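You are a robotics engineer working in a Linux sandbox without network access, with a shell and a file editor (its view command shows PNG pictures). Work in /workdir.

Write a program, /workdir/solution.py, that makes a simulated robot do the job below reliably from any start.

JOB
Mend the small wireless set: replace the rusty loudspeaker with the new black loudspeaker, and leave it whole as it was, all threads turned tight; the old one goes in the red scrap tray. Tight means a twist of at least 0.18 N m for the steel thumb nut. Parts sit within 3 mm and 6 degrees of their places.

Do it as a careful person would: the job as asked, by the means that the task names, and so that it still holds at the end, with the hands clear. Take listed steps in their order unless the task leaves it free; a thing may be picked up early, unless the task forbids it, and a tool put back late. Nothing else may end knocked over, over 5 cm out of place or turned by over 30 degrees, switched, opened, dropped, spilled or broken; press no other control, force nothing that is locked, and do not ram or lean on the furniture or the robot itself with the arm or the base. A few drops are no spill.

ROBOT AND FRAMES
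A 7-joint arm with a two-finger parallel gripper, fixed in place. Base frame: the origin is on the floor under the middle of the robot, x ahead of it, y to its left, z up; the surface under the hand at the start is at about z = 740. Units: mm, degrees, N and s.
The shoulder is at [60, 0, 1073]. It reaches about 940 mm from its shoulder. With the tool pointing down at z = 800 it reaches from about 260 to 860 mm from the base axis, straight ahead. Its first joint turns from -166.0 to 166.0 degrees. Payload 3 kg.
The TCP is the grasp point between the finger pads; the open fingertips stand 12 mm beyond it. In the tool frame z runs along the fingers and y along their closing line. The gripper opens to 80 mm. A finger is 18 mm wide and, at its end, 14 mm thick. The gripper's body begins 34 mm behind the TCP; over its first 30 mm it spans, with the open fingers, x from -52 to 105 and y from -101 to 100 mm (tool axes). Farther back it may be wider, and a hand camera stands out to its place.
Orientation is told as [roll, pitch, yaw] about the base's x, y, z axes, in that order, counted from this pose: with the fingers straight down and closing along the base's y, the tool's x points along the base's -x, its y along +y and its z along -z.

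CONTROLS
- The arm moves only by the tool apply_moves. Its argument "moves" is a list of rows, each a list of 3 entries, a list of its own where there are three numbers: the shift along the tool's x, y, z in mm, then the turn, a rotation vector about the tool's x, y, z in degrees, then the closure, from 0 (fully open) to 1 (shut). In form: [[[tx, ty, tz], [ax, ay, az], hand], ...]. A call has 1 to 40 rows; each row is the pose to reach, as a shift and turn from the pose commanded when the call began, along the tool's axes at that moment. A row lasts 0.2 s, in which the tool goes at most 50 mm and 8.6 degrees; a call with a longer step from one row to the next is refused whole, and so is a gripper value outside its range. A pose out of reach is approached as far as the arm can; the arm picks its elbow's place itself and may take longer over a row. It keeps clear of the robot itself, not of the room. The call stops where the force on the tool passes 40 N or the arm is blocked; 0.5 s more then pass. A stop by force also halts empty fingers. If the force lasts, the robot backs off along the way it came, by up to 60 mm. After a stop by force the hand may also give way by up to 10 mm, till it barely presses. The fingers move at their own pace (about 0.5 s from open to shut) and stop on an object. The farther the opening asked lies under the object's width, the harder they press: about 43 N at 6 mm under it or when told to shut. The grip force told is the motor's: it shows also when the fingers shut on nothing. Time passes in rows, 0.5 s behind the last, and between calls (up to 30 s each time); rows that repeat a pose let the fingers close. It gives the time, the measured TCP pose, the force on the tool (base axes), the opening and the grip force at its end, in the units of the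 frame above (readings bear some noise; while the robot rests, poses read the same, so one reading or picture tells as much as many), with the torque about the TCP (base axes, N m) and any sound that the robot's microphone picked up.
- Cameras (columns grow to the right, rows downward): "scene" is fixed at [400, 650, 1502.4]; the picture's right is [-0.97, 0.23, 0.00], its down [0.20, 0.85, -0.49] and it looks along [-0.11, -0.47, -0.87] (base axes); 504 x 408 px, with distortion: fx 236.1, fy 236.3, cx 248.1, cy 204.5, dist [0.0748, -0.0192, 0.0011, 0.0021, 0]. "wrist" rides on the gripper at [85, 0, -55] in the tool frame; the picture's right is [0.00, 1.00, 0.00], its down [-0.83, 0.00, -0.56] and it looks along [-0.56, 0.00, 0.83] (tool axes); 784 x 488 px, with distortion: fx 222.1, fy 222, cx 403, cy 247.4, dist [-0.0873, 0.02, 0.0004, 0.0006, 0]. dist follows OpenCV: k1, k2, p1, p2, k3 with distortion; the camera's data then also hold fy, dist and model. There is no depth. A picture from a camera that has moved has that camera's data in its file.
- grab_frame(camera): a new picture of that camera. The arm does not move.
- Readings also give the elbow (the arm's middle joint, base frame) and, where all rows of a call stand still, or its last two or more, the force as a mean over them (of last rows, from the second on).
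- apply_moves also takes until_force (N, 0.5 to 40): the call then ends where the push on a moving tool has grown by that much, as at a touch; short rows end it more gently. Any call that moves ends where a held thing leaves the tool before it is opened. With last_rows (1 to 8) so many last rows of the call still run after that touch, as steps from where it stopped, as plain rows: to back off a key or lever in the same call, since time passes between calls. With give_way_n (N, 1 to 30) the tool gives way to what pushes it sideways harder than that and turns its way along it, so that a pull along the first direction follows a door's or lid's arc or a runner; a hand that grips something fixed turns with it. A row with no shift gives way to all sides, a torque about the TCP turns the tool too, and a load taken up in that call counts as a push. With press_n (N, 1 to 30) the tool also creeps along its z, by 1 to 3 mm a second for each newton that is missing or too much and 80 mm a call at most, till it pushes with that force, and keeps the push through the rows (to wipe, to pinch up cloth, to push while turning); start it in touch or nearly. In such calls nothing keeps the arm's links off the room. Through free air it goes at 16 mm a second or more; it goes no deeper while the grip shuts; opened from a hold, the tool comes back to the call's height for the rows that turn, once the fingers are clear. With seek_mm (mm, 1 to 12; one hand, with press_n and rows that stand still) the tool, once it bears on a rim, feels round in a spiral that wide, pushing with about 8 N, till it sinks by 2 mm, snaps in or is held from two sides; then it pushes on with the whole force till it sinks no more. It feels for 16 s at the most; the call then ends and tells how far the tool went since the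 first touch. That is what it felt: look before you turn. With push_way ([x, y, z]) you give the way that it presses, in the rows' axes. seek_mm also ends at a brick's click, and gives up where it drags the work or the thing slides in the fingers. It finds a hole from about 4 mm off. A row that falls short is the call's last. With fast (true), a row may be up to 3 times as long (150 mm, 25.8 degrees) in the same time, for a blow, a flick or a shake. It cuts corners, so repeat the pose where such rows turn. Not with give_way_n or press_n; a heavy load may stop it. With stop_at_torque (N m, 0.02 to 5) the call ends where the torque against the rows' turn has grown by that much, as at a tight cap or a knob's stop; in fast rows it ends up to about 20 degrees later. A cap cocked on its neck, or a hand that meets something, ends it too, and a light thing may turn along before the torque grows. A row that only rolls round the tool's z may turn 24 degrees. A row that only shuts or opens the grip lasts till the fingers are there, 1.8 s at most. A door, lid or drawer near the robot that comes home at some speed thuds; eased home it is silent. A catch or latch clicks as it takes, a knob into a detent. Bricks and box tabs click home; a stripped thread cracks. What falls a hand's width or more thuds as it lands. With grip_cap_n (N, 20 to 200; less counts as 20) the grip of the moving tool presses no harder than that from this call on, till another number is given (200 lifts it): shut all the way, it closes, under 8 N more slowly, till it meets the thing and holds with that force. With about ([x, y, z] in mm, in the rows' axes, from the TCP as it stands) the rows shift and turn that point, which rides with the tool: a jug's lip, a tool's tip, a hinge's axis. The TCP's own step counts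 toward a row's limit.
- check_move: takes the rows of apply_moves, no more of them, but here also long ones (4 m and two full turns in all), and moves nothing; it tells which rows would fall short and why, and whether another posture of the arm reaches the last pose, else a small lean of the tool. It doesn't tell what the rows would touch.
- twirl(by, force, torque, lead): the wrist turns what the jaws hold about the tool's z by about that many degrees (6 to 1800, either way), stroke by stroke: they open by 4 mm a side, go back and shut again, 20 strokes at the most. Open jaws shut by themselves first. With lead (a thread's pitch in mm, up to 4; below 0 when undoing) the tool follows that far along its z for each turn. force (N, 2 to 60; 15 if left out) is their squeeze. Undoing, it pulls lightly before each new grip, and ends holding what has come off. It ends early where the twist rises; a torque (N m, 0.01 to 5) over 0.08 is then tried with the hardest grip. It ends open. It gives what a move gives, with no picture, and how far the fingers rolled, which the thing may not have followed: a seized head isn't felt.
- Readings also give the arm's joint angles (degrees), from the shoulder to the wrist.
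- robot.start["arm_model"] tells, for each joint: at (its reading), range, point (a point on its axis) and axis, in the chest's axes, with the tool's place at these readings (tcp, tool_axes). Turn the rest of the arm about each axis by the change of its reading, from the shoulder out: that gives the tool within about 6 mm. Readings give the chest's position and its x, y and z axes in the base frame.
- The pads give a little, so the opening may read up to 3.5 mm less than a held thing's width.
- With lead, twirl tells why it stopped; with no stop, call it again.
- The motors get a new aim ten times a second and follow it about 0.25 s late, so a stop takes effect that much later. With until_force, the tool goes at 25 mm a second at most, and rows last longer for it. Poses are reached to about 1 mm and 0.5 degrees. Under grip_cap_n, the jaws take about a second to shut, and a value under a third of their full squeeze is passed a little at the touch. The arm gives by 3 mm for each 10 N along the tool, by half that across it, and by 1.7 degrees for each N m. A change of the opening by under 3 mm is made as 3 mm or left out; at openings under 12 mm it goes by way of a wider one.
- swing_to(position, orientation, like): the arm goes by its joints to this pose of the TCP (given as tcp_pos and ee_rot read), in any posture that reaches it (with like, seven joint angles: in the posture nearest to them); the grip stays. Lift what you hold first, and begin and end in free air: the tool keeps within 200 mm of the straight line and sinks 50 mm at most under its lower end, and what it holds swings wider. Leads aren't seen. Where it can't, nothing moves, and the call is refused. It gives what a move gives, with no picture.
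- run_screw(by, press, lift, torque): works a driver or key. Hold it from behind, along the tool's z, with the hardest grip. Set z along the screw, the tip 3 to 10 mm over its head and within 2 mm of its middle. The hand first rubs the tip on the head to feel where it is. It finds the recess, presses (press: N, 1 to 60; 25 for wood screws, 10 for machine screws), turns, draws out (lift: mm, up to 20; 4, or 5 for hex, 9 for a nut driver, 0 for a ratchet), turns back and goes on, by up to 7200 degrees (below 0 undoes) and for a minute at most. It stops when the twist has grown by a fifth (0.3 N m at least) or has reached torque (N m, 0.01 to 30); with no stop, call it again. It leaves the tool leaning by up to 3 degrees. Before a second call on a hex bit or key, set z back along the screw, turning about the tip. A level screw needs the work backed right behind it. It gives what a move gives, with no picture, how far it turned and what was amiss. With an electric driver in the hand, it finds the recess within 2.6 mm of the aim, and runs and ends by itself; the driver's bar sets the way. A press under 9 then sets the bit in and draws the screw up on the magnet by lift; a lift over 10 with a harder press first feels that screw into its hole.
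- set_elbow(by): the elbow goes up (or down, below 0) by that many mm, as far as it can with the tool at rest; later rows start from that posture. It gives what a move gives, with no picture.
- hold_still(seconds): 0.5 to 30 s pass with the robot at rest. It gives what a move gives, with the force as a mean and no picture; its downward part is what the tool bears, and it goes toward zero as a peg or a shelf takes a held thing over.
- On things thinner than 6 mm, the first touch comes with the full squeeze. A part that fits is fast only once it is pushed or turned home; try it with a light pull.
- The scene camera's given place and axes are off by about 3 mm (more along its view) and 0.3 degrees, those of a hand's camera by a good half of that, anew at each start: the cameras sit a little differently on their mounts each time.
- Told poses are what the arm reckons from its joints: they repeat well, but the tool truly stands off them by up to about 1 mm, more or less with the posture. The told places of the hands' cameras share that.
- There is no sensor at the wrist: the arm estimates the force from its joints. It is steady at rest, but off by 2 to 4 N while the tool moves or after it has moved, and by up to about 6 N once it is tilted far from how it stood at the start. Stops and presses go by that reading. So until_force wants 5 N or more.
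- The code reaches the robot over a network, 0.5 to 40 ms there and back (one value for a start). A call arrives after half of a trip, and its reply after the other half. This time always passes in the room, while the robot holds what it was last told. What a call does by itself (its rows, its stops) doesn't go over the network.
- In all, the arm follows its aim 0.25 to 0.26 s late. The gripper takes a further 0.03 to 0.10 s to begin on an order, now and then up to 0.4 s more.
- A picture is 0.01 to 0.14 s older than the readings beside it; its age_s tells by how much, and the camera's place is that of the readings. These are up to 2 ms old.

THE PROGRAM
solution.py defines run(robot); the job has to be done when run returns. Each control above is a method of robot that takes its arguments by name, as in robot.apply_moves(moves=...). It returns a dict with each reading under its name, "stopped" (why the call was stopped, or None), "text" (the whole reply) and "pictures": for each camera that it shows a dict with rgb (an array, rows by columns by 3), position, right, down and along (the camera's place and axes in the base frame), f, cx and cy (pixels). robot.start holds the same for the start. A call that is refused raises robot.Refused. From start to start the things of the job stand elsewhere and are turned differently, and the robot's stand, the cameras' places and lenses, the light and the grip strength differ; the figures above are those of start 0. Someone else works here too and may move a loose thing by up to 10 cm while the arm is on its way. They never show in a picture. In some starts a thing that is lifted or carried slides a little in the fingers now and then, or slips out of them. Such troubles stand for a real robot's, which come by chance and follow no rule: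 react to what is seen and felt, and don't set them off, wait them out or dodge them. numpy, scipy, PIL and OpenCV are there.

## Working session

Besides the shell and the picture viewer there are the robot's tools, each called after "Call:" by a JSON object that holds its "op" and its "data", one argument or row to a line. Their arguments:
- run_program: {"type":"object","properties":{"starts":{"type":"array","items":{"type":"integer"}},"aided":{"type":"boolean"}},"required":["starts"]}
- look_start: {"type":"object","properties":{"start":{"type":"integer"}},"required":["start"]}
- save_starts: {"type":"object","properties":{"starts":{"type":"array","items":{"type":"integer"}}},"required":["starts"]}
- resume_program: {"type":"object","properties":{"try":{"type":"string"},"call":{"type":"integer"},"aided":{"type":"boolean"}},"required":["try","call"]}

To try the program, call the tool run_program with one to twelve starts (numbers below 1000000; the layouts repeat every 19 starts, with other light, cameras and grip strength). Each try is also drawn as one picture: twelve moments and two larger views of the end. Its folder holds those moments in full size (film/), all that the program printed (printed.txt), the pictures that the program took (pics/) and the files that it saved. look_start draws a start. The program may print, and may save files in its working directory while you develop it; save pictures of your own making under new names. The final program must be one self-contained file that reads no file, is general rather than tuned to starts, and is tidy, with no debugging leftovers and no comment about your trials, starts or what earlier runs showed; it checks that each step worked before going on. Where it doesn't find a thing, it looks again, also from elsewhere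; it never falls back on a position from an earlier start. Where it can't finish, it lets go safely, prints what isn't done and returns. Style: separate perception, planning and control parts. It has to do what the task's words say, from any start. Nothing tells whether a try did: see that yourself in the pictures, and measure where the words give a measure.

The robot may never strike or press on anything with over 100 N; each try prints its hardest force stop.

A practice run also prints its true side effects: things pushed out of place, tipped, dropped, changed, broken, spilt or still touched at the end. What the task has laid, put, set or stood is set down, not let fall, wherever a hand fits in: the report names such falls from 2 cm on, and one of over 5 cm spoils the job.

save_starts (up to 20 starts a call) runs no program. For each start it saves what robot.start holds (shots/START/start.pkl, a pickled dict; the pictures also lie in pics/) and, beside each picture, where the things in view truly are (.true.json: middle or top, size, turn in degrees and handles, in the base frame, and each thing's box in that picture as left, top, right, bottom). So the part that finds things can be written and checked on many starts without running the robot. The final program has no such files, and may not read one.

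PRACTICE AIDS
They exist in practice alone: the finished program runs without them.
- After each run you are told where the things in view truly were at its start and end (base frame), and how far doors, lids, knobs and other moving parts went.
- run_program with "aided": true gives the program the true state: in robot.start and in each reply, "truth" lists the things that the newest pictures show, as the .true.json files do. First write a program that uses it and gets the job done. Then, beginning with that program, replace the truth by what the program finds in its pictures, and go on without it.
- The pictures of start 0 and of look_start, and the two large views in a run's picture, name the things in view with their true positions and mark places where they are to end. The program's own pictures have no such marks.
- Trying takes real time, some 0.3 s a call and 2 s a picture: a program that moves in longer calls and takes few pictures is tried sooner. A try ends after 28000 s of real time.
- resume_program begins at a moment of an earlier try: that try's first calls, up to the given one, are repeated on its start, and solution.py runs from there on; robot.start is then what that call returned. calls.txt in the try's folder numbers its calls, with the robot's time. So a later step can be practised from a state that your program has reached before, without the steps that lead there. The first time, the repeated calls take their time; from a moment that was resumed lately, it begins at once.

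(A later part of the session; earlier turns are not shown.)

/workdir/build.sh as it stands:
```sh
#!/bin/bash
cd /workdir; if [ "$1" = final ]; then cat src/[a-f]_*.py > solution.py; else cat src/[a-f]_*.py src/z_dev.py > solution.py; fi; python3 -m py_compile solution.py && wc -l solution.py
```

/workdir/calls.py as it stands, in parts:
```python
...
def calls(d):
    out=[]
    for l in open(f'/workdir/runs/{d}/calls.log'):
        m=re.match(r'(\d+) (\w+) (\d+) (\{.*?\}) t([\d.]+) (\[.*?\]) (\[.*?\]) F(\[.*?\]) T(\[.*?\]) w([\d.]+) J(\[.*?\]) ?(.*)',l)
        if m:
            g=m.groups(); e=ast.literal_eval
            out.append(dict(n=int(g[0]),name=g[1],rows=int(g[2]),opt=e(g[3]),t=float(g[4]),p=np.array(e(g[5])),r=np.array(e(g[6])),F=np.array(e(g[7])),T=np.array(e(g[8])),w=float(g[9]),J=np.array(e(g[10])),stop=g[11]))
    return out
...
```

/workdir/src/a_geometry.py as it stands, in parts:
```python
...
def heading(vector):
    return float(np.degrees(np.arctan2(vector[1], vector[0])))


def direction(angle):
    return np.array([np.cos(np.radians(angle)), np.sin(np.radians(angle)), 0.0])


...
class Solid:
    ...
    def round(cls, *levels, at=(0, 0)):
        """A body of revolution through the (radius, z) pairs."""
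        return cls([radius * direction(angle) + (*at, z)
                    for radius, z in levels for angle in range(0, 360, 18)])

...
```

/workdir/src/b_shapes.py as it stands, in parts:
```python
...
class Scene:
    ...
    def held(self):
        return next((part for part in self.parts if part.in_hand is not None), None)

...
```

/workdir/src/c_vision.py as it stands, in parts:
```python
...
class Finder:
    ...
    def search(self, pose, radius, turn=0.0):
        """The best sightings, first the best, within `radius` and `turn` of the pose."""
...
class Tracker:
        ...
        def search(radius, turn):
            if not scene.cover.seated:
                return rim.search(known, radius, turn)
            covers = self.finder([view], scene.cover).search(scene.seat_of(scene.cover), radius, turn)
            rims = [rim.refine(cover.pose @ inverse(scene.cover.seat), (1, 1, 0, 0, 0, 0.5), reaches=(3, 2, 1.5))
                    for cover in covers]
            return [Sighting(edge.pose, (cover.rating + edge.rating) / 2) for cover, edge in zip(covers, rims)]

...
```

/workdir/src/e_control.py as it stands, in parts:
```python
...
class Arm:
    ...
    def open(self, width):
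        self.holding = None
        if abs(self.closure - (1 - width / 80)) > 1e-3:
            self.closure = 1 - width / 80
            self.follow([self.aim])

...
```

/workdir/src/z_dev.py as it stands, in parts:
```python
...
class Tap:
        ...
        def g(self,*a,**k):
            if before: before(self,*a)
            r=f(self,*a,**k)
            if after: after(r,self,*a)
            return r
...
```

```bash
cd /workdir && grep -H "passed i" runs/0{39,40,41}_start*/calls.log | cut -c1-330; ls runs/041_start69; sed -n 213,218p runs/041_start66/calls.log | cut -c1-200
```

```text
runs/039_start49/calls.log:37 apply 7 {} t58.6 [639.2, 169.1, 863.0] [0.2, -0.1, 65.1] F[-2.0, 2.1, -1.1] T[-0.11, 0.1, 0.13] w24.1 J[14, 26, 2, 116, -1, 38, -48] stopped in row 2: the force on the tool passed its limit at 40 N (the readings are from af
runs/041_start66/calls.log:160 apply 10 {'until_force': 5} t252.5 [469.2, 161.6, 755.4] [0.2, -0.3, 166.4] F[-1.8, 0.0, 1.9] T[0.07, -0.12, 0.19] w24.5 J[0, 26, 16, 144, -32, 13, -121] stopped in row 7: the force on the tool passed its limit at 40 N (the readings are from af
runs/041_start69/calls.log:377 apply 6 {'until_force': 9} t598.0 [438.2, 376.1, 838.5] [-28.1, -0.1, 45.7] F[0.6, -1.5, 0.9] T[0.15, 0.25, 0.18] w43.4 J[48, 23, 3, 126, -45, 44, 41] stopped in row 6: the force on the tool passed its limit at 40 N (the readings are from af
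bench.pkl
calls.log
calls.txt
film
film.png
meta.pkl
pics
printed.txt
solution.py
steps.log
157 apply 16 {} t248.1 [469.4, 161.4, 798.5] [0.2, -0.3, 166.3] F[-1.6, -0.2, -1.0] T[0.16, -0.21, 0.12] w24.5 J[-7, 18, 24, 147, -24, 18, -127] 
158 grab_ 0 {} t248.1 [469.4, 161.4, 798.5] [0.2, -0.3, 166.3] F[-1.6, -0.2, -1.0] T[0.16, -0.21, 0.12] w24.5 J[-7, 18, 24, 147, -24, 18, -127] 
   #  held thumb nut 0.81/1 [ 0.33 -0.07 14.5 ] d [ 0.3  0.1  0.1  0.  -0.2 -0. ] w 24.5 err[ 1.7 -0.1  0.6] dyaw0.0 tilt0.2/0
159 apply 10 {'until_force': 8} t250.7 [470.1, 161.3, 760.8] [0.2, -0.3, 166.3] F[-0.4, 1.4, -0.8] T[-0.15, -0.04, 0.28] w24.5 J[-1, 25, 17, 144, -31, 14, -122] 
160 apply 10 {'until_force': 5} t252.5 [469.2, 161.6, 755.4] [0.2, -0.3, 166.4] F[-1.8, 0.0, 1.9] T[0.07, -0.12, 0.19] w24.5 J[0, 26, 16, 144, -32, 13, -121] stopped in row 7: the force on the tool pa
   #  lower True [470. 160. 740.] tilt 0 dz 0.9
```

```bash
cd /workdir && grep -n -i "limit\|40 N\|blocked" runs/041_start57/calls.txt runs/041_start57/calls.log | cut -c1-300 | head; head -c 600 runs/041_start57/calls.txt; grep -n -B3 -A3 "CHAOS" runs/041_start57/calls.log | cut -c1-260
```

```text
1 2.1 s swing_to
2 2.1 s grab_frame
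3 4.0 s swing_to
4 4.0 s grab_frame
5 6.3 s swing_to
6 6.3 s grab_frame
7 13.3 s swing_to
8 14.2 s apply_moves
9 14.2 s grab_frame
10 15.0 s apply_moves
11 17.8 s swing_to
12 18.7 s apply_moves
13 18.7 s grab_frame
14 19.5 s apply_moves
15 20.7 s swing_to
16 21.6 s apply_moves
17 21.6 s grab_frame
18 22.3 s apply_moves
19 25.1 s swing_to
20 26.1 s apply_moves
21 26.1 s grab_frame
22 26.8 s apply_moves
23 29.6 s swing_to
24 30.6 s apply_moves
25 30.6 s grab_frame
26 31.3 s apply_moves
27 36.2 s swing_to
28 36.2 s grab_frame
29 48.8 s apply_moves
30 50.8 s swi233-168 apply 6 {'until_force': 9} t255.5 [713.5, 220.9, 865.7] [-0.2, -0.1, 166.9] F[1.3, -0.5, -0.2] T[0.15, 0.16, -0.02] w43.6 J[17, 38, 2, 94, -1, 48, -148] 
234-169 apply 6 {'until_force': 9} t257.2 [713.3, 220.3, 855.5] [-0.2, -0.1, 166.5] F[0.7, -0.2, 0.7] T[0.11, 0.13, 0.01] w43.6 J[17, 40, 2, 94, -1, 47, -147] 
235-170 apply 1 {'grip_cap_n': 200} t258.7 [713.2, 220.3, 855.4] [-0.2, -0.1, 166.4] F[0.9, 0.0, 0.6] T[0.13, 0.13, 0.03] w21.2 J[17, 40, 2, 94, -1, 47, -147] 
236:   # !CHAOS back cover [ -1.   0. 131.] w 0.0
237-171 apply 9 {'until_force': 14} t260.9 [713.6, 220.2, 871.3] [-0.2, 0.0, 166.4] F[0.3, -0.5, 0.9] T[0.22, 0.2, -0.07] w0.0 J[17, 38, 2, 94, -2, 48, -147] the held thing left the tool
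238-   # !TROUBLE the part has left the fingers [713.6, 220.2, 871.3]
239-   # REGROUP back cover
```

```bash
cd /workdir && ls -t *.py *.sh | head -40; ./build.sh
```

```text
q.py
e3.py
solution.py
dr.py
e2.py
e1.py
t10.py
t9.py
calls.py
t8.py
t7.py
t1.py
e5.py
t6.py
e4.py
test.sh
lg.sh
t5.py
dev.py
t2.py
t3.py
ed.py
build.sh
lib0.py
t4.py
fit.py
geo.py
mont.py
2313 solution.py
```

Call:
{"op": "run_program", "data": {
  "starts": [70,71,72,73,74,75,76,77,78,79,80,81],
  "aided": true
}}

```text
start 70: the program ran to its end; ended at 1062 s after 775 calls; force stops 0; side effects: none; picture: runs/042_start70/film.png
truly, at the start (base frame, mm): midget radio cabinet middle [656.0, 393.0, 798.0], turned 10.0 degrees; new black loudspeaker middle [422.0, 544.0, 764.0], turned 78.0 degrees; midget back cover middle [655.0, 400.0, 848.0], turned 10.0 degrees; steel thumb nut middle [584.0, 388.0, 848.0], turned 10.0 degrees; steel thumb nut middle [726.0, 412.0, 848.0], turned 10.0 degrees; red scrap tray top [505.0, 734.0, 744.0], turned 135.0 degrees
truly, at the end (base frame, mm): midget radio cabinet middle [661.0, 390.0, 798.0], turned 10.0 degrees; midget back cover middle [661.0, 397.0, 848.0], turned 10.0 degrees; steel thumb nut middle [589.0, 385.0, 848.0], turned 122.0 degrees; steel thumb nut middle [731.0, 410.0, 848.0], turned -171.0 degrees; rusty loudspeaker middle [503.0, 729.0, 768.0], turned -176.0 degrees; red scrap tray top [505.0, 734.0, 744.0], turned 135.0 degrees; radio leaflet middle [888.0, 634.0, 873.0], turned -42.0 degrees; red scrap tray middle [505.0, 734.0, 754.0], turned -45.0 degrees; silver valve screen middle [914.0, 97.0, 771.0], turned -45.0 degrees; silver valve screen middle [968.0, 151.0, 771.0], turned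 -45.0 degrees
[272 t430 p64] !reach again new loudspeaker [424. 543. 740.]
[370 t556 p82] !probes clamp 5
[427 t617 p89] !probes shelf 5
[499 t698 p102] !probes thumb nut 4
[678 t919 p124] !probes thumb nut 12
The set is mended.
[775 t1062 p142] !END cpu 73

start 71: the program ran to its end; ended at 890 s after 607 calls; force stops 0; side effects: none; picture: runs/042_start71/film.png
truly, at the start (base frame, mm): midget radio cabinet middle [654.0, -214.0, 798.0], turned -81.0 degrees; new black loudspeaker middle [707.0, 63.0, 764.0], turned -76.0 degrees; midget back cover middle [661.0, -213.0, 848.0], turned -81.0 degrees; steel thumb nut middle [649.0, -142.0, 848.0], turned -81.0 degrees; steel thumb nut middle [672.0, -284.0, 848.0], turned -81.0 degrees; red scrap tray top [926.0, 112.0, 744.0], turned 90.0 degrees
truly, at the end (base frame, mm): midget radio cabinet middle [649.0, -210.0, 798.0], turned -81.0 degrees; midget back cover middle [656.0, -209.0, 848.0], turned -81.0 degrees; steel thumb nut middle [645.0, -138.0, 848.0], turned 24.0 degrees; steel thumb nut middle [667.0, -280.0, 848.0], turned -38.0 degrees; rusty loudspeaker middle [918.0, 111.0, 768.0], turned 130.0 degrees; red scrap tray top [926.0, 112.0, 744.0], turned 90.0 degrees; radio leaflet middle [1047.0, -221.0, 873.0], turned -90.0 degrees
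[273 t432 p64] !reach again new loudspeaker [706.  63. 740.]
The set is mended.
[607 t890 p133] !END cpu 68

start 72: the program ran to its end; ended at 873 s after 596 calls; force stops 0; side effects: none; picture: runs/042_start72/film.png
truly, at the start (base frame, mm): midget radio cabinet middle [506.0, 361.0, 798.0], turned -42.0 degrees; new black loudspeaker middle [293.0, 507.0, 764.0], turned 162.0 degrees; midget back cover middle [511.0, 366.0, 848.0], turned -42.0 degrees; steel thumb nut middle [458.0, 414.0, 848.0], turned -42.0 degrees; steel thumb nut middle [565.0, 318.0, 848.0], turned -42.0 degrees; red scrap tray top [434.0, 663.0, 744.0], turned 135.0 degrees
truly, at the end (base frame, mm): midget radio cabinet middle [500.0, 355.0, 798.0], turned -43.0 degrees; midget back cover middle [505.0, 361.0, 848.0], turned -43.0 degrees; steel thumb nut middle [452.0, 409.0, 848.0], turned 84.0 degrees; steel thumb nut middle [558.0, 312.0, 848.0], turned 75.0 degrees; rusty loudspeaker middle [433.0, 664.0, 768.0], turned -45.0 degrees; red scrap tray top [434.0, 663.0, 744.0], turned 135.0 degrees; red scrap tray middle [434.0, 663.0, 754.0], turned -45.0 degrees; radio leaflet middle [840.0, 519.0, 873.0], turned -49.0 degrees
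[271 t426 p64] !reach again new loudspeaker [303. 576. 740.]
The set is mended.
[596 t874 p133] !END cpu 67

start 73: the program ran to its end; ended at 1131 s after 867 calls; force stops 1, the hardest at 40 N; side effects: none; picture: runs/042_start73/film.png
truly, at the start (base frame, mm): midget radio cabinet middle [609.0, 333.0, 798.0], turned -75.0 degrees; new black loudspeaker middle [361.0, 544.0, 764.0], turned -76.0 degrees; midget back cover middle [616.0, 335.0, 848.0], turned -75.0 degrees; steel thumb nut middle [597.0, 405.0, 848.0], turned -75.0 degrees; steel thumb nut middle [634.0, 265.0, 848.0], turned -75.0 degrees; red scrap tray top [540.0, 699.0, 744.0], turned 135.0 degrees
truly, at the end (base frame, mm): midget radio cabinet middle [608.0, 336.0, 798.0], turned -76.0 degrees; midget back cover middle [616.0, 339.0, 848.0], turned -76.0 degrees; steel thumb nut middle [597.0, 407.0, 848.0], turned 32.0 degrees; steel thumb nut middle [632.0, 268.0, 848.0], turned 24.0 degrees; rusty loudspeaker middle [539.0, 698.0, 768.0], turned 111.0 degrees; red scrap tray top [540.0, 699.0, 744.0], turned 135.0 degrees; radio leaflet middle [832.0, 532.0, 873.0], turned -40.0 degrees; red scrap tray middle [540.0, 699.0, 754.0], turned -45.0 degrees
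[272 t430 p64] !reach again new loudspeaker [361. 545. 740.]
[359 t533 p76] !probes clamp 6
[421 t602 p83] !probes clamp 6
[474 t659 p90] !probes shelf 5
[625 t810 p106] !probes thumb nut 14
[772 t996 p126] !probes thumb nut 6
The set is mended.
[867 t1131 p143] !END cpu 70

start 74: the program ran to its end; ended at 943 s after 668 calls; force stops 0; side effects: none; picture: runs/042_start74/film.png
truly, at the start (base frame, mm): midget radio cabinet middle [575.0, 318.0, 798.0], turned 2.0 degrees; new black loudspeaker middle [331.0, 460.0, 764.0], turned -62.0 degrees; midget back cover middle [575.0, 325.0, 848.0], turned 2.0 degrees; steel thumb nut middle [503.0, 323.0, 848.0], turned 2.0 degrees; steel thumb nut middle [647.0, 327.0, 848.0], turned 2.0 degrees; red scrap tray top [450.0, 602.0, 744.0], turned -146.0 degrees
truly, at the end (base frame, mm): midget radio cabinet middle [574.0, 318.0, 798.0], turned 2.0 degrees; midget back cover middle [575.0, 326.0, 848.0], turned 2.0 degrees; steel thumb nut middle [502.0, 324.0, 848.0], turned 146.0 degrees; steel thumb nut middle [646.0, 328.0, 848.0], turned 108.0 degrees; rusty loudspeaker middle [453.0, 607.0, 768.0], turned 27.0 degrees; red scrap tray top [450.0, 602.0, 744.0], turned -146.0 degrees; red scrap tray middle [450.0, 602.0, 754.0], turned 34.0 degrees; radio leaflet middle [812.0, 589.0, 873.0], turned -50.0 degrees
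[271 t415 p64] !reach again new loudspeaker [332. 460. 740.]
[374 t557 p90] !reach again back cover [ 78. 562. 740.]
[378 t561 p91] !reach again back cover [ 60. 577. 740.]
[380 t562 p92] !reach again back cover [ 40. 599. 740.]
[384 t566 p93] !reach again back cover [ 29. 611. 740.]
[386 t567 p94] !reach again back cover [ 19. 622. 740.]
[456 t642 p106] !probes thumb nut 5
The set is mended.
[668 t943 p145] !END cpu 70

start 75: the program ran to its end; ended at 918 s after 637 calls; force stops 0; side effects: none; picture: runs/042_start75/film.png
truly, at the start (base frame, mm): midget radio cabinet middle [706.0, 237.0, 798.0], turned -13.0 degrees; new black loudspeaker middle [383.0, 463.0, 764.0], turned -152.0 degrees; midget back cover middle [707.0, 244.0, 848.0], turned -13.0 degrees; steel thumb nut middle [637.0, 260.0, 848.0], turned -13.0 degrees; steel thumb nut middle [777.0, 227.0, 848.0], turned -13.0 degrees; red scrap tray top [505.0, 663.0, 744.0], turned 135.0 degrees
truly, at the end (base frame, mm): midget radio cabinet middle [703.0, 228.0, 798.0], turned -13.0 degrees; midget back cover middle [704.0, 236.0, 848.0], turned -13.0 degrees; steel thumb nut middle [634.0, 252.0, 848.0], turned 78.0 degrees; steel thumb nut middle [775.0, 219.0, 848.0], turned 132.0 degrees; rusty loudspeaker middle [496.0, 655.0, 768.0], turned 129.0 degrees; red scrap tray top [505.0, 663.0, 744.0], turned 135.0 degrees; radio leaflet middle [849.0, 478.0, 873.0], turned -45.0 degrees; silver valve screen middle [914.0, 26.0, 771.0], turned -45.0 degrees; silver valve screen middle [968.0, 80.0, 771.0], turned -45.0 degrees; grey valve middle [998.0, -8.0, 783.0], turned -35.0 degrees; cream tuning drum middle [953.0, -54.0, 758.0], turned -45.0 degrees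; glass valve middle [1044.0, 37.0, 792.0], turned -60.0 degrees
[270 t422 p64] !reach again new loudspeaker [383. 462. 740.]
[296 t463 p70] !TROUBLE the new loudspeaker does not sit right [703.6, 240.8, 916.2]
[546 t787 p119] !probes thumb nut 4
The set is mended.
[637 t918 p136] !END cpu 73

start 76: the program ran to its end; ended at 1020 s after 742 calls; force stops 0; side effects: none; picture: runs/042_start76/film.png
truly, at the start (base frame, mm): midget radio cabinet middle [706.0, 221.0, 798.0], turned -103.0 degrees; new black loudspeaker middle [451.0, 429.0, 764.0], turned -24.0 degrees; midget back cover middle [713.0, 219.0, 848.0], turned -103.0 degrees; steel thumb nut middle [729.0, 289.0, 848.0], turned -103.0 degrees; steel thumb nut middle [698.0, 149.0, 848.0], turned -103.0 degrees; red scrap tray top [576.0, 593.0, 744.0], turned 135.0 degrees
truly, at the end (base frame, mm): midget radio cabinet middle [708.0, 225.0, 798.0], turned -103.0 degrees; midget back cover middle [716.0, 224.0, 848.0], turned -102.0 degrees; steel thumb nut middle [731.0, 294.0, 848.0], turned 22.0 degrees; steel thumb nut middle [699.0, 153.0, 848.0], turned -17.0 degrees; rusty loudspeaker middle [570.0, 589.0, 768.0], turned 66.0 degrees; red scrap tray top [576.0, 593.0, 744.0], turned 135.0 degrees; radio leaflet middle [941.0, 381.0, 873.0], turned -43.0 degrees; silver valve screen middle [985.0, -45.0, 771.0], turned -45.0 degrees; silver valve screen middle [1039.0, 9.0, 771.0], turned -45.0 degrees; red scrap tray middle [576.0, 593.0, 754.0], turned -45.0 degrees
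[270 t424 p64] !reach again new loudspeaker [452. 430. 740.]
[426 t622 p94] !probes back cover 5
[484 t679 p101] !probes thumb nut 5
[628 t859 p121] !probes thumb nut 6
The set is mended.
[742 t1020 p141] !END cpu 67

start 77: the program ran to its end; ended at 1032 s after 765 calls; force stops 0; side effects: none; picture: runs/042_start77/film.png
truly, at the start (base frame, mm): midget radio cabinet middle [604.0, 246.0, 798.0], turned -93.0 degrees; new black loudspeaker middle [407.0, 449.0, 764.0], turned -86.0 degrees; midget back cover middle [612.0, 245.0, 848.0], turned -93.0 degrees; steel thumb nut middle [616.0, 317.0, 848.0], turned -93.0 degrees; steel thumb nut middle [607.0, 173.0, 848.0], turned -93.0 degrees; red scrap tray top [576.0, 593.0, 744.0], turned 135.0 degrees
truly, at the end (base frame, mm): midget radio cabinet middle [607.0, 247.0, 798.0], turned -94.0 degrees; midget back cover middle [615.0, 248.0, 848.0], turned -94.0 degrees; steel thumb nut middle [619.0, 319.0, 848.0], turned 5.0 degrees; steel thumb nut middle [609.0, 175.0, 848.0], turned 26.0 degrees; rusty loudspeaker middle [570.0, 589.0, 768.0], turned 65.0 degrees; red scrap tray top [576.0, 593.0, 744.0], turned 135.0 degrees; radio leaflet middle [947.0, 434.0, 873.0], turned -57.0 degrees; red scrap tray middle [576.0, 593.0, 754.0], turned -45.0 degrees
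[270 t424 p64] !reach again new loudspeaker [408. 450. 740.]
[426 t620 p94] !probes back cover 5
[476 t671 p101] !probes thumb nut 5
[675 t905 p125] !probes thumb nut 13
The set is mended.
[765 t1032 p141] !END cpu 67

start 78: the program ran to its end; ended at 1048 s after 741 calls; force stops 0; side effects: none; picture: runs/042_start78/film.png
truly, at the start (base frame, mm): midget radio cabinet middle [648.0, 245.0, 798.0], turned -81.0 degrees; new black loudspeaker middle [414.0, 383.0, 764.0], turned -72.0 degrees; midget back cover middle [655.0, 246.0, 848.0], turned -81.0 degrees; steel thumb nut middle [645.0, 318.0, 848.0], turned -81.0 degrees; steel thumb nut middle [666.0, 175.0, 848.0], turned -81.0 degrees; red scrap tray top [540.0, 557.0, 744.0], turned 135.0 degrees
truly, at the end (base frame, mm): midget radio cabinet middle [657.0, 246.0, 798.0], turned -82.0 degrees; midget back cover middle [665.0, 247.0, 848.0], turned -82.0 degrees; steel thumb nut middle [654.0, 318.0, 848.0], turned -41.0 degrees; steel thumb nut middle [674.0, 175.0, 848.0], turned -76.0 degrees; rusty loudspeaker middle [541.0, 558.0, 768.0], turned -40.0 degrees; red scrap tray top [540.0, 557.0, 744.0], turned 135.0 degrees; radio leaflet middle [931.0, 403.0, 873.0], turned -50.0 degrees; red scrap tray middle [540.0, 557.0, 754.0], turned -45.0 degrees
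[271 t427 p64] !reach again new loudspeaker [415. 384. 740.]
[454 t657 p100] !probes thumb nut 5
[640 t898 p125] !probes thumb nut 12
[649 t908 p128] !reach again thumb nut [672. 175. 840.]
The set is mended.
[741 t1048 p145] !END cpu 79

start 79: the program ran to its end; ended at 893 s after 613 calls; force stops 0; side effects: none; picture: runs/042_start79/film.png
truly, at the start (base frame, mm): midget radio cabinet middle [607.0, 414.0, 798.0], turned -52.0 degrees; new black loudspeaker middle [331.0, 467.0, 764.0], turned 104.0 degrees; midget back cover middle [613.0, 419.0, 848.0], turned -52.0 degrees; steel thumb nut middle [568.0, 475.0, 848.0], turned -52.0 degrees; steel thumb nut middle [658.0, 363.0, 848.0], turned -52.0 degrees; red scrap tray top [505.0, 663.0, 744.0], turned 135.0 degrees
truly, at the end (base frame, mm): midget radio cabinet middle [597.0, 412.0, 798.0], turned -52.0 degrees; midget back cover middle [603.0, 416.0, 848.0], turned -52.0 degrees; steel thumb nut middle [558.0, 473.0, 848.0], turned 65.0 degrees; steel thumb nut middle [647.0, 360.0, 848.0], turned -1.0 degrees; rusty loudspeaker middle [499.0, 657.0, 768.0], turned 130.0 degrees; red scrap tray top [505.0, 663.0, 744.0], turned 135.0 degrees; radio leaflet middle [860.0, 548.0, 873.0], turned -47.0 degrees; red scrap tray middle [505.0, 663.0, 754.0], turned -45.0 degrees
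[272 t433 p64] !reach again new loudspeaker [331. 466. 740.]
The set is mended.
[613 t893 p133] !END cpu 70

start 80: the program ran to its end; ended at 908 s after 631 calls; force stops 0; side effects: none; picture: runs/042_start80/film.png
truly, at the start (base frame, mm): midget radio cabinet middle [679.0, 211.0, 798.0], turned -30.0 degrees; new black loudspeaker middle [447.0, 363.0, 764.0], turned 21.0 degrees; midget back cover middle [683.0, 217.0, 848.0], turned -30.0 degrees; steel thumb nut middle [620.0, 253.0, 848.0], turned -30.0 degrees; steel thumb nut middle [745.0, 181.0, 848.0], turned -30.0 degrees; red scrap tray top [540.0, 557.0, 744.0], turned 135.0 degrees
truly, at the end (base frame, mm): midget radio cabinet middle [683.0, 208.0, 798.0], turned -30.0 degrees; midget back cover middle [687.0, 214.0, 848.0], turned -29.0 degrees; steel thumb nut middle [624.0, 250.0, 848.0], turned 40.0 degrees; steel thumb nut middle [750.0, 179.0, 848.0], turned 72.0 degrees; rusty loudspeaker middle [541.0, 557.0, 768.0], turned -10.0 degrees; red scrap tray top [540.0, 557.0, 744.0], turned 135.0 degrees; radio leaflet middle [916.0, 443.0, 873.0], turned -50.0 degrees; red scrap tray middle [540.0, 557.0, 754.0], turned -45.0 degrees; silver valve screen middle [950.0, -80.0, 771.0], turned -45.0 degrees; silver valve screen middle [1003.0, -26.0, 771.0], turned -45.0 degrees
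[222 t346 p50] !slid clamp 0.64/12 [-15.36  -0.12  53.38] d [-0.3  0.6 -3.5 -0.2  0.6  0. ] w 13.9 err[ 0.5 -1.  -0.9] dyaw0.0 til
[271 t428 p64] !reach again new loudspeaker [447. 362. 740.]
[421 t622 p97] !slid thumb nut 0.77/1 [-2.6 -0.2 14.4] d [-3.5  1.8  0.5  0.  -0.1 -0. ] w 24.6 err[ 0.8  0.1 -0.9] dyaw0.0 tilt0.
[546 t789 p118] !probes thumb nut 5
The set is mended.
[631 t908 p134] !END cpu 69

start 81: the program ran to its end; ended at 1327 s after 732 calls; force stops 0; side effects: none; picture: runs/042_start81/film.png
truly, at the start (base frame, mm): midget radio cabinet middle [761.0, 230.0, 798.0], turned -69.0 degrees; new black loudspeaker middle [520.0, 330.0, 764.0], turned 130.0 degrees; midget back cover middle [768.0, 233.0, 848.0], turned -69.0 degrees; steel thumb nut middle [742.0, 300.0, 848.0], turned -69.0 degrees; steel thumb nut middle [794.0, 166.0, 848.0], turned -69.0 degrees; red scrap tray top [605.0, 527.0, 744.0], turned -119.0 degrees
truly, at the end (base frame, mm): midget radio cabinet middle [754.0, 233.0, 798.0], turned -70.0 degrees; midget back cover middle [762.0, 237.0, 848.0], turned -70.0 degrees; steel thumb nut middle [736.0, 303.0, 848.0], turned 71.0 degrees; steel thumb nut middle [786.0, 168.0, 848.0], turned 168.0 degrees; rusty loudspeaker middle [607.0, 530.0, 768.0], turned -43.0 degrees; red scrap tray top [605.0, 527.0, 744.0], turned -119.0 degrees; radio leaflet middle [1007.0, 482.0, 873.0], turned -37.0 degrees; red scrap tray middle [605.0, 527.0, 754.0], turned 61.0 degrees; silver valve screen middle [1056.0, -45.0, 771.0], turned -45.0 degrees
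[350 t815 p70] !reach again new loudspeaker [520. 330. 740.]
[377 t856 p76] !TROUBLE the new loudspeaker does not sit right [761.9, 233.8, 916.6]
The set is mended.
[732 t1327 p143] !END cpu 71
```

```bash
cd /workdir; for s in 70 73 77 78; do echo == $s; awk '/INSERT/{buf=""} {buf=buf"\n"$0} /!probes thumb nut 1[0-9]/{print buf}' runs/042_start$s/steps.log | grep -v settle | cut -c1-160; done
```

```text
== 70

[592 t835 p119] INSERT 
[594 t840 p120]  held thumb nut 0.75/12 [-1.54  0.01 13.77] d [ 0.1  0.1  0.1 -0.1  0.   0. ] w 25.2 err[ 0.7 -0.4  0.4] dyaw0.0 tilt0.2/1
[594 t840 p120]   cab True 0.97/10 [659.62 397.45] 10.74 err[ 2.  -0.4  0. ] dy
[596 t842 p121]  held thumb nut 0.81/1 [-1.49 -0.03 13.72] d [ 0.   0.1  0.  -0.  -0.  -0. ] w 25.2 err[ 0.8 -0.5  0.3] dyaw0.0 tilt0.3/1
[596 t842 p121]   cab+ 0.83/1 [659.81 397.59] 10.72 err[ 2.1 -0.3  0. ] dy
[617 t862 p122]  held thumb nut 0.82/1 [-1.26 -0.   13.34] d [ 0.2  0.1  0.4 -0.8  0.9 -0. ] w 24.8 err[ 1.6 -0.2  1. ] dyaw0.0 tilt1.0/2
[617 t862 p122]   cab+ 0.88/1 [659.79 397.54] 10.7 err[ 2.1 -0.3  0. ] dy
[640 t882 p123]  held thumb nut 0.79/12 [-1.94  0.   13.28] d [-0.5 -0.4  0.  -1.6  1.8  0. ] w 24.8 err[ 0.8 -0.2  1.1] dyaw0.0 tilt2.4/3
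[640 t882 p123]   cab+ 0.86/1 [659.63 397.78] 10.72 err[ 2.  -0.1  0. ] dy
[663 t903 p124]  held thumb nut 0.76/1 [-1.93  0.04 13.13] d [ 0.  -0.   0.2 -0.4  0.5  0. ] w 24.8 err[ 1.3 -0.7  1.4] dyaw0.0 tilt0.5/2
[663 t903 p124]   cab+ 0.89/1 [659.59 397.63] 10.71 err[ 1.9 -0.2  0. ] dy
[678 t919 p124] !probes thumb nut 12
== 73

[516 t709 p100] INSERT 
[518 t713 p101]  held thumb nut 0.85/1 [-1.58  1.12 13.52] d [ 0.2  0.1  0.2  0.  -0.   0. ] w 24.8 err[-1.1  1.   0.5] dyaw0.0 tilt0.5/0
[518 t713 p101]   cab True 0.98/10 [616.43 337.7 ] -75.85 err[0.6 2.  0. ] dyaw0
[520 t715 p102]  held thumb nut 0.71/12 [-1.21  1.12 13.25] d [ 0.3  0.3  0.3 -0.   0.  -0. ] w 24.8 err[-0.8  1.6  0.7] dyaw0.0 tilt0.3/0
[520 t715 p102]   cab+ 0.95/1 [616.19 337.27] -75.86 err[0.4 1.6 0. ] dyaw0
[545 t737 p103]  held thumb nut 0.70/12 [-0.77  1.21 12.92] d [ 0.4  0.2  0.3 -0.2  0.2  0. ] w 24.8 err[0.1 0.9 1.5] dyaw0.0 tilt0.4/1
[545 t737 p103]   cab+ 0.94/1 [616.38 337.28] -75.86 err[0.6 1.6 0. ] dyaw0
[566 t756 p104]  held thumb nut 0.72/12 [-0.67  1.16 12.76] d [ 0.   0.1  0.2 -0.1  0.1  0. ] w 24.6 err[-0.3  1.3  1.6] dyaw0.0 tilt0.2/0
[566 t756 p104]   cab+ 0.95/1 [616.3  337.41] -75.85 err[0.5 1.7 0. ] dyaw0
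[587 t775 p105]  held thumb nut 0.72/12 [-0.54  1.17 12.57] d [ 0.1  0.1  0.2 -0.4  0.3 -0. ] w 24.6 err[-0.2  2.   1.9] dyaw0.0 tilt0.2/1
[587 t775 p105]   cab+ 0.95/1 [616.   337.42] -75.86 err[0.2 1.7 0. ] dyaw0
[610 t796 p106]  held thumb nut 0.69/12 [-0.69  1.15 12.5 ] d [-0.1 -0.1  0.1 -0.2  0.2 -0. ] w 24.6 err[0.1 1.3 1.7] dyaw0.0 tilt0.3/1
[610 t796 p106]   cab+ 0.93/1 [616.15 337.3 ] -75.85 err[0.4 1.6 0. ] dyaw0
[625 t810 p106] !probes thumb nut 14
== 77

[580 t817 p119] INSERT 
[582 t822 p120]  held thumb nut 0.83/1 [-1.18  0.82 13.47] d [0.3 0.1 0.2 0.  0.  0. ] w 25.2 err[1.2 0.5 0.4] dyaw0.0 tilt0.3/0
[582 t822 p120]   cab True 0.97/10 [615.16 246.82] 85.97 err[1.2 0.3 0. ] dyaw-
[584 t824 p121]  held thumb nut 0.75/12 [-1.21  0.83 13.37] d [-0.  -0.   0.1 -0.1  0.2  0. ] w 25.2 err[1.  0.7 1. ] dyaw0.0 tilt0.5/0
[584 t824 p121]   cab+ 0.95/1 [615.09 246.83] 85.97 err[1.1 0.3 0. ] dyaw-
[605 t842 p122]  held thumb nut 0.81/1 [-1.18  0.8  13.24] d [ 0.   0.   0.1 -0.1  0.3  0. ] w 25.2 err[ 1.4 -0.   0.5] dyaw0.0 tilt0.3/0
[605 t842 p122]   cab+ 0.95/1 [615.27 246.91] 85.95 err[1.3 0.4 0. ] dyaw-
[626 t861 p123]  held thumb nut 0.79/1 [-1.17  0.78 13.13] d [-0.   0.   0.1 -0.1  0.3  0. ] w 25.2 err[0.8 0.8 0.9] dyaw0.0 tilt0.4/0
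[626 t861 p123]   cab+ 0.95/1 [615.3 246.9] 85.97 err[1.3 0.4 0. ] dyaw-
[651 t883 p124]  held thumb nut 0.78/1 [-1.12  0.78 13.03] d [ 0.   0.   0.1 -0.1  0.2  0. ] w 25.2 err[1.1 0.1 1.5] dyaw0.0 tilt0.5/1
[651 t883 p124]   cab+ 0.95/1 [615.24 247.05] 85.95 err[1.3 0.5 0. ] dyaw-
[670 t900 p125]  held thumb nut 0.79/1 [-1.29  0.81 13.  ] d [-0.1 -0.1  0.  -0.1  0.2  0. ] w 25.2 err[0.6 0.3 1.1] dyaw0.0 tilt0.3/0
[670 t900 p125]   cab+ 0.95/1 [615.1 246.9] 85.95 err[1.1 0.4 0. ] dyaw-
[675 t905 p125] !probes thumb nut 13
== 78

[564 t824 p120] INSERT 
[566 t828 p121]  held thumb nut 0.76/12 [-2.43  0.23 13.9 ] d [-0.   0.1  0.2 -0.2 -0.1 -0. ] w 24.8 err[ 0.3  0.8 -0.2] dyaw0.0 tilt0.1/0
[566 t828 p121]   cab True 0.91/10 [663.76 247.16] -82.7 err[1.8 0.3 0. ] dyaw0
[568 t830 p122]  held thumb nut 0.69/12 [-2.47  0.24 13.78] d [ 0.  -0.   0.1 -0.3 -0.1  0. ] w 24.8 err[0.1 0.  0.6] dyaw0.0 tilt0.3/0
[568 t830 p122]   cab+ 0.79/1 [663.65 246.9 ] -82.67 err[1.7 0.1 0. ] dyaw0
[591 t850 p123]  held thumb nut 0.65/12 [-2.35  0.2  13.54] d [-0.1  0.1  0.2 -0.7 -0.3 -0. ] w 24.7 err[ 0.7 -0.1  0.9] dyaw0.0 tilt0.4/0
[591 t850 p123]   cab+ 0.79/1 [663.73 247.11] -82.62 err[1.8 0.3 0. ] dyaw0
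[610 t868 p124]  held thumb nut 0.65/12 [-2.42  0.14 13.45] d [-0.  -0.1  0.1 -0.5 -0.3 -0. ] w 24.7 err[1.  0.4 0.6] dyaw0.0 tilt0.3/1
[610 t868 p124]   cab+ 0.79/1 [663.71 247.1 ] -82.65 err[1.8 0.2 0. ] dyaw0
[623 t881 p125]  held thumb nut 0.63/12 [-2.19  0.14 13.13] d [-0.1  0.2  0.3 -0.7 -0.4  0. ] w 24.7 err[0.7 0.3 1.1] dyaw0.0 tilt1.2/2
[623 t881 p125]   cab+ 0.80/1 [663.77 247.23] -82.64 err[1.8 0.4 0. ] dyaw0
[640 t898 p125] !probes thumb nut 12
```

```bash
cd /workdir && for s in 75 81; do echo == $s; grep -B7 -A9 "does not sit right" runs/042_start$s/steps.log | cut -c1-170; done; echo; grep -A12 "FIT back cover" runs/042_start74/steps.log | cut -c1-150; grep -H "passed i" runs/042_start*/calls.log | cut -c1-250
```

```text
== 75
[281 t434 p67] INSERT 
[284 t443 p68]  held new loudspeaker 0.65/12 [-1.87 -0.5  48.51] d [-0.1  0.1  0.   0.  -0.  -1. ] w 51.1 err[-0.1  0.   0.7] dyaw-0.0 tilt0.1/0
[284 t443 p68]   cab True 0.91/5 [702.94 240.83] -13.73 err[-0.8  0.   0. ] dy
[287 t450 p69]  held new loudspeaker 0.67/12 [-1.29 -0.49 48.26] d [-0.3  0.5  0.3  0.2  0.1  1. ] w 51.1 err[-0.9 -0.7  0.4] dyaw0.9 tilt0.2/0
[291 t453 p69]  settle [0.07 0.   0.02]
[296 t463 p70]  seat new loudspeaker False 0.66/1 [  0.13   0.29 -10.     0.     0.     0.32] err[ -0.9   1.1 -10. ] dyaw1.1 tilt0.0/0
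[296 t463 p70]  loose new loudspeaker True 0.67/74 [703.06 241.49 753.  ] err[-0.9  1.5  3. ] dyaw1.1 tilt0.0/0
[296 t463 p70] !TROUBLE the new loudspeaker does not sit right [703.6, 240.8, 916.2]
[296 t463 p70] REGROUP new loudspeaker
[297 t467 p70] SEARCH new loudspeaker
[300 t471 p71]   cab True 0.92/5 [702.75 240.66] -13.43 err[-0.9 -0.1  0. ] dy
[300 t471 p71]  seat new loudspeaker True 0.71/1 [-0.42 -1.11  0.   -0.13  1.22  0.  ] err[-1.4 -0.4 -0. ] dyaw1.1 tilt1.2/0
[300 t471 p71] FIT new loudspeaker
[300 t471 p71] FIT clamp
[300 t471 p71] TAKE clamp
[304 t476 p72]  loose clamp True 0.89/5 [409.11 250.2  740.  ] err[ 0.1 -0.8  0. ] dyaw0.0 tilt0.0/0
[306 t478 p73]  loose clamp True 0.82/5 [409.12 250.39 740.  ] err[ 0.1 -0.6  0. ] dyaw0.0 tilt0.0/0
== 81
[361 t828 p73] INSERT 
[363 t835 p74]  held new loudspeaker 0.67/12 [-1.18  0.6  48.51] d [ 0.1  0.1 -0.1  0.  -0.   2. ] w 50.9 err[-0.   1.   0.9] dyaw-0.8 tilt0.3/0
[363 t835 p74]   cab True 0.95/5 [763.05 233.32] -69.85 err[-0.5  0.9  0. ] dy
[366 t842 p75]  held new loudspeaker 0.69/12 [-0.79  0.56 48.41] d [ 0.2  0.3  0.1  0.2 -0.1  1. ] w 50.9 err[-0.   0.5  1.4] dyaw0.3 tilt0.2/0
[372 t847 p75]  settle [-0.13 -0.08  0.39]
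[377 t856 p76]  seat new loudspeaker False 0.64/1 [  0.35  -0.04 -10.     0.     0.    -0.25] err[  1.1  -0.  -10. ] dyaw0.9 tilt0.0/0
[377 t856 p76]  loose new loudspeaker True 0.71/74 [762.45 234.44 753.  ] err[0.4 1.4 3. ] dyaw0.9 tilt0.0/0
[377 t856 p76] !TROUBLE the new loudspeaker does not sit right [761.9, 233.8, 916.6]
[377 t856 p76] REGROUP new loudspeaker
[378 t860 p76] SEARCH new loudspeaker
[382 t865 p77]   cab True 0.92/5 [761.95 233.51] -69.85 err[-1.6  1.1  0. ] dy
[382 t865 p77]  seat new loudspeaker True 0.78/1 [-0.97 -0.37  0.    0.13  0.22  0.  ] err[-0.8  1.2 -0. ] dyaw1.1 tilt0.3/0
[382 t865 p77] FIT new loudspeaker
[382 t865 p77] FIT clamp
[382 t865 p77] TAKE clamp
[386 t871 p78]  loose clamp True 0.87/5 [539.56 192.14 740.  ] err[-0.4  1.1  0. ] dyaw0.0 tilt0.0/0
[388 t872 p79]  loose clamp True 0.89/5 [539.67 192.18 740.  ] err[-0.3  1.2  0. ] dyaw0.0 tilt0.0/0

[367 t548 p88] FIT back cover
[367 t548 p88] TAKE back cover
[372 t555 p89]  loose back cover True 0.98/5 [ 99.31 579.76 740.  ] err[ 1.3 -0.2  0.5] dyaw0.4 tilt0.0/0
[374 t557 p90]  loose back cover True 0.64/5 [ 78.31 561.98 740.  ] err[ 60.3 -59.    0.5] dyaw0.0 tilt0.0/0
[374 t557 p90] !reach again back cover [ 78. 562. 740.]
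[378 t561 p91]  loose back cover True 0.68/5 [ 60.07 577.42 740.  ] err[ 42.1 -43.6   0.5] dyaw0.0 tilt0.0/0
[378 t561 p91] !reach again back cover [ 60. 577. 740.]
[380 t562 p92]  loose back cover True 0.83/5 [ 39.98 599.41 740.  ] err[ 22.  -21.6   0.5] dyaw-0.0 tilt0.0/0
[380 t562 p92] !reach again back cover [ 40. 599. 740.]
[384 t566 p93]  loose back cover True 0.90/5 [ 29.43 610.81 740.  ] err[ 11.4 -10.2   0.5] dyaw0.0 tilt0.0/0
[384 t566 p93] !reach again back cover [ 29. 611. 740.]
[386 t567 p94]  loose back cover True 0.98/5 [ 18.99 621.71 740.  ] err[1.  0.7 0.5] dyaw0.0 tilt0.0/0
[386 t567 p94] !reach again back cover [ 19. 622. 740.]
runs/042_start73/calls.log:159 apply 10 {'until_force': 5} t250.9 [229.6, 502.0, 755.4] [-0.3, -0.3, -139.8] F[0.5, -0.1, -0.3] T[0.17, 0.13, -0.1] w24.3 J[40, 37, 27, 126, -38, 25, -122] stopped in row 8: the force on the tool passed its limit at 40
```

```bash
cd /workdir && cat > pr.py <<'EOF'
import glob,re,sys,numpy as np,collections
D=lambda a:np.array([np.cos(np.radians(a)),np.sin(np.radians(a))])
P=[np.zeros(2)]+[r*D(360*(k+.5*(r>2))/c) for r,c in((1.4,6),(2.7,10)) for k in range(c)]
wrap=lambda a:(a+180)%360-180
tot=collections.Counter(); rows=[]
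for d in sorted(glob.glob('runs/03[6-9]_start*')+glob.glob('runs/04[0-2]_start*')):
    last=None; name=None
    for l in open(d+'/calls.log'):
        m=re.search(r' t[\d.]+ \[([^\]]*)\] \[([^\]]*)\].*J\[([^\]]*)\]',l)
        if m and not l.startswith('   #'): last=[np.array(g.split(','),float) for g in m.groups()]
        if '# FIT' in l: name=l.split('FIT')[1].strip()
        if '# INSERT' in l: tot[name]+=1
        m=re.search(r'!probes (.*) (\d+)',l)
        if m:
            o=P[int(m[2])-1]; a=np.degrees(np.arctan2(o[1],o[0])); b=np.degrees(np.arctan2(last[0][1],last[0][0]-60))
            rows.append((m[1],d[5:],int(m[2]),round(np.hypot(*o),1),'rad',int(wrap(a-b)),'tool',int(wrap(a-last[1][2])),'r',int(np.hypot(last[0][0]-60,last[0][1])),'J',last[2][[2,6]].astype(int).tolist()))
print(tot)
for r in sorted(rows): print(*r)
EOF
python3 pr.py
```

```text
Counter({'clamp': 88, 'thumb nut': 87, 'new loudspeaker': 39, 'back cover': 38, 'shelf': 36})
back cover 039_start39 2 1.4 rad -24 tool -178 r 593 J [-16, -163]
back cover 041_start57 6 1.4 rad -138 tool 73 r 690 J [-15, -156]
back cover 041_start67 3 1.4 rad 38 tool -101 r 618 J [-2, -140]
back cover 042_start76 5 1.4 rad 161 tool 12 r 692 J [-15, -156]
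back cover 042_start77 5 1.4 rad 156 tool 4 r 608 J [-15, -159]
clamp 039_start40 5 1.4 rad 150 tool 60 r 667 J [-15, -73]
clamp 039_start40 5 1.4 rad 162 tool 80 r 633 J [5, -58]
clamp 039_start44 5 1.4 rad 157 tool 70 r 743 J [-3, -71]
clamp 040_start55 4 1.4 rad 90 tool 15 r 676 J [-11, -61]
clamp 040_start58 3 1.4 rad 29 tool -120 r 640 J [-5, -120]
clamp 041_start57 5 1.4 rad 156 tool 11 r 722 J [-1, -118]
clamp 041_start59 5 1.4 rad 150 tool 83 r 669 J [-17, -57]
clamp 041_start64 5 1.4 rad 151 tool 58 r 774 J [-10, -81]
clamp 042_start70 5 1.4 rad 147 tool 35 r 782 J [10, -89]
clamp 042_start73 6 1.4 rad -157 tool 41 r 667 J [5, -135]
clamp 042_start73 6 1.4 rad -145 tool 86 r 626 J [-2, -95]
shelf 039_start44 4 1.4 rad 103 tool 7 r 748 J [4, -94]
shelf 039_start49 5 1.4 rad 165 tool 1 r 678 J [14, -157]
shelf 040_start56 4 1.4 rad 99 tool -46 r 696 J [11, -141]
shelf 041_start64 5 1.4 rad 157 tool 61 r 779 J [-6, -98]
shelf 041_start68 3 1.4 rad 45 tool -116 r 669 J [13, -157]
shelf 042_start70 5 1.4 rad 146 tool -9 r 720 J [16, -148]
shelf 042_start73 5 1.4 rad 148 tool 75 r 650 J [4, -71]
thumb nut 039_start38 4 1.4 rad 96 tool -47 r 727 J [3, -142]
thumb nut 039_start41 5 1.4 rad 148 tool 72 r 702 J [-7, -80]
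thumb nut 039_start44 5 1.4 rad 168 tool 30 r 759 J [-1, -138]
thumb nut 039_start49 5 1.4 rad 167 tool 21 r 745 J [-7, -149]
thumb nut 039_start50 4 1.4 rad 105 tool -42 r 548 J [8, -144]
thumb nut 040_start51 2 1.4 rad -36 tool -36 r 643 J [-5, -2]
thumb nut 040_start54 5 1.4 rad 154 tool 148 r 632 J [-14, -14]
thumb nut 040_start55 5 1.4 rad 151 tool 163 r 674 J [6, 17]
thumb nut 041_start57 6 1.4 rad -143 tool 76 r 729 J [2, -140]
thumb nut 041_start57 6 1.4 rad -133 tool 80 r 653 J [-3, -147]
thumb nut 041_start59 5 1.4 rad 151 tool 94 r 667 J [-6, -60]
thumb nut 041_start59 6 1.4 rad -136 tool 157 r 633 J [-13, -74]
thumb nut 041_start63 5 1.4 rad 168 tool 20 r 749 J [4, -146]
thumb nut 041_start64 5 1.4 rad 162 tool 27 r 789 J [4, -134]
thumb nut 041_start67 4 1.4 rad 103 tool -9 r 570 J [-10, -118]
thumb nut 041_start67 5 1.4 rad 153 tool 8 r 664 J [-13, -150]
thumb nut 041_start68 3 1.4 rad 47 tool -79 r 736 J [-9, -131]
thumb nut 042_start70 4 1.4 rad 83 tool 25 r 653 J [-6, -61]
thumb nut 042_start70 12 2.7 rad 130 tool -24 r 785 J [-4, -155]
thumb nut 042_start73 6 1.4 rad -145 tool 60 r 632 J [-11, -160]
thumb nut 042_start73 14 2.7 rad -163 tool 45 r 673 J [3, -148]
thumb nut 042_start74 5 1.4 rad 143 tool 91 r 547 J [14, -48]
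thumb nut 042_start75 4 1.4 rad 102 tool -47 r 746 J [-7, -153]
thumb nut 042_start76 5 1.4 rad 166 tool 19 r 657 J [-3, -148]
thumb nut 042_start76 6 1.4 rad -143 tool 65 r 733 J [2, -150]
thumb nut 042_start77 5 1.4 rad 162 tool 16 r 575 J [-8, -151]
thumb nut 042_start77 13 2.7 rad 168 tool 24 r 643 J [-5, -146]
thumb nut 042_start78 5 1.4 rad 151 tool 98 r 670 J [-7, -57]
thumb nut 042_start78 12 2.7 rad 145 tool -7 r 636 J [-11, -157]
thumb nut 042_start80 5 1.4 rad 165 tool 19 r 711 J [6, -143]
```

```bash
cd /workdir && awk '$1>=596 && $1<=680 || /# +settle/ && p {p=1; print} $1>680 && $1<9999 {exit}' runs/042_start70/calls.log | grep "until_force\|settle" | sed 's/stopped in row/S/; s/: the force.*//' | cut -c1-170
```

```text
   #  settle [ 0.01 -0.08  0.18]
603 apply 9 {'until_force': 6} t849.2 [731.8, 410.9, 871.0] [-0.3, 0.2, -173.6] F[1.1, 0.9, -1.2] T[-0.18, 0.21, 0.01] w24.8 J[37, 60, -10, 54, 10, 66, -158] S 7
   #  settle [ 0.41  0.52 -0.22]
611 apply 8 {'until_force': 6} t856.7 [733.8, 411.7, 870.5] [0.2, -0.2, -173.6] F[-0.1, 1.1, -0.3] T[-0.17, 0.11, 0.07] w24.8 J[36, 62, -9, 52, 9, 68, -158] S 7
   #  settle [ 0.01  0.   -0.42]
615 apply 8 {'until_force': 6} t861.0 [732.8, 412.2, 870.4] [-0.3, 0.2, -173.6] F[-0.1, -0.2, -0.5] T[-0.16, 0.12, 0.03] w24.8 J[36, 61, -9, 54, 8, 66, -158] S 6
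   #  settle [-0.18 -0.09  0.14]
622 apply 8 {'until_force': 6} t866.8 [730.4, 412.0, 869.9] [-0.4, 1.7, -173.6] F[-1.3, -0.5, -1.1] T[-0.03, 0.02, 0.1] w24.8 J[36, 58, -8, 58, 8, 62, -158] S 6
   #  settle [ 0.42  0.32 -0.16]
630 apply 8 {'until_force': 6} t874.3 [730.2, 411.0, 869.3] [-0.4, 1.2, -173.6] F[-1.6, 0.4, -1.8] T[-0.18, 0.01, 0.06] w24.8 J[36, 59, -8, 58, 7, 63, -158] S 6
   #  settle [0.32 0.04 0.04]
638 apply 8 {'until_force': 6} t881.6 [731.3, 410.0, 870.5] [0.1, 1.2, -173.6] F[-1.1, 1.0, -0.4] T[-0.16, 0.04, 0.02] w24.8 J[36, 59, -7, 57, 6, 64, -157] S 6
   #  settle [-0.21 -0.05  1.02]
645 apply 9 {'until_force': 6} t887.9 [731.9, 409.8, 870.8] [0.0, 3.8, -173.6] F[-0.8, 2.3, -2.6] T[-0.26, 0.19, 0.17] w24.8 J[36, 57, -7, 62, 5, 59, -157] S 7
   #  settle [-0.48 -0.1  -0.58]
653 apply 8 {'until_force': 6} t895.1 [733.5, 412.3, 870.6] [0.0, 3.7, -173.6] F[-1.0, 0.4, -3.7] T[-0.03, 0.02, 0.01] w24.8 J[35, 57, -6, 60, 4, 59, -156] S 6
   #  settle [-0.5   0.25  0.22]
661 apply 9 {'until_force': 6} t902.4 [732.5, 414.0, 870.5] [0.0, 3.7, -173.6] F[-0.8, 1.3, -1.7] T[-0.12, 0.08, -0.02] w24.8 J[35, 57, -6, 60, 4, 59, -156] S 6
   #  settle [ 0.15 -0.12  0.26]
666 apply 9 {'until_force': 6} t906.9 [731.2, 413.7, 870.7] [-0.4, 4.6, -173.6] F[-1.6, 0.8, -2.7] T[-0.18, 0.09, 0.12] w24.8 J[35, 56, -5, 62, 3, 57, -156] S 7
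   #  settle [ 0.14 -0.    0.26]
670 apply 9 {'until_force': 6} t911.2 [729.6, 413.5, 870.6] [-0.4, 4.5, -173.6] F[-0.3, 1.0, -1.9] T[-0.18, 0.13, 0.11] w24.8 J[35, 56, -5, 63, 3, 57, -155] S 6
   #  settle [-0.18 -0.25 -0.14]
678 apply 8 {'until_force': 6} t918.8 [728.5, 411.7, 863.0] [-0.1, 4.7, -173.6] F[-0.5, 0.1, -1.2] T[-0.05, 0.07, 0.11] w24.8 J[35, 56, -4, 64, 2, 56, -155] 
679 apply 7 {'until_force': 6} t920.3 [728.6, 411.4, 860.1] [-0.1, 4.7, -173.6] F[0.1, -0.6, -1.6] T[-0.01, 0.18, 0.1] w24.8 J[35, 56, -4, 64, 2, 56, -155] S 5
```

```bash
cd /workdir && cat > pr2.py <<'EOF'
from dev import *
import re
R=[]
for d in sorted(glob.glob('runs/04[0-2]_start*')):
    meta=pickle.load(open(d+'/meta.pkl','rb')); held=None; fresh=False
    for l in open(d+'/steps.log'):
        if 'INSERT' in l: fresh=True
        m=re.search(r'p(\d+)\]  held (.*?) [\d.]+/.*err\[([^\]]*)\]',l)
        if m: held=(m[2],np.array(m[3].split(),float))
        m=re.search(r'p(\d+)\]   cab\+ .*?\[([^\]]*)\] (\S+) err\[([^\]]*)\]',l)
        if m and fresh:
            fresh=False; p=meta['pics'][int(m[1])]; e=np.array(m[4].split(),float)[:2]
            b=heading(np.array(p['tcp_pos'])-(60,0,0)); y=p['ee_rot'][2]; cy=[t for t in p['truth'] if 'radio cab' in t['name']][0]['yaw']
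            rot=lambda v,a:np.array([v@direction(a)[:2],v@direction(a+90)[:2]])
            df=e-held[1][:2]
            R.append((held[0],*rot(df,b),*rot(df,y),*rot(df,cy),*rot(e,b),*rot(held[1][:2],b),held[1][2]))
for n in sorted({r[0] for r in R}):
    A=np.array([r[1:] for r in R if r[0]==n]); print(n,len(A),'\n  mean',A.mean(0),'\n  sd  ',A.std(0))
print('cols: diff rad,tan | diff tool | diff cab | cab rad,tan | held rad,tan,z')
EOF
python3 pr2.py
```

```text
back cover 27 
  mean [ 0.04 -0.12 -0.25  0.04 -0.02  0.02  0.13  0.09  0.09  0.21  0.71] 
  sd   [0.41 0.42 0.36 0.41 0.41 0.44 0.86 0.88 0.73 0.75 0.5 ]
clamp 54 
  mean [ 0.17  0.01 -0.1  -0.07  0.01  0.16  0.15  0.13 -0.02  0.12  0.59] 
  sd   [0.46 0.47 0.5  0.45 0.53 0.39 0.74 0.74 0.69 0.69 0.41]
shelf 27 
  mean [ 0.27 -0.08 -0.19 -0.23  0.19  0.32  0.13  0.04 -0.14  0.13  0.54] 
  sd   [0.53 0.51 0.44 0.59 0.44 0.55 0.76 0.75 0.71 0.73 0.5 ]
thumb nut 54 
  mean [ 0.14 -0.11 -0.52 -0.03  0.03  0.17  0.19  0.01  0.05  0.12  0.56] 
  sd   [0.77 0.51 0.65 0.45 0.62 0.69 0.91 0.85 0.8  0.77 0.47]
cols: diff rad,tan | diff tool | diff cab | cab rad,tan | held rad,tan,z
```

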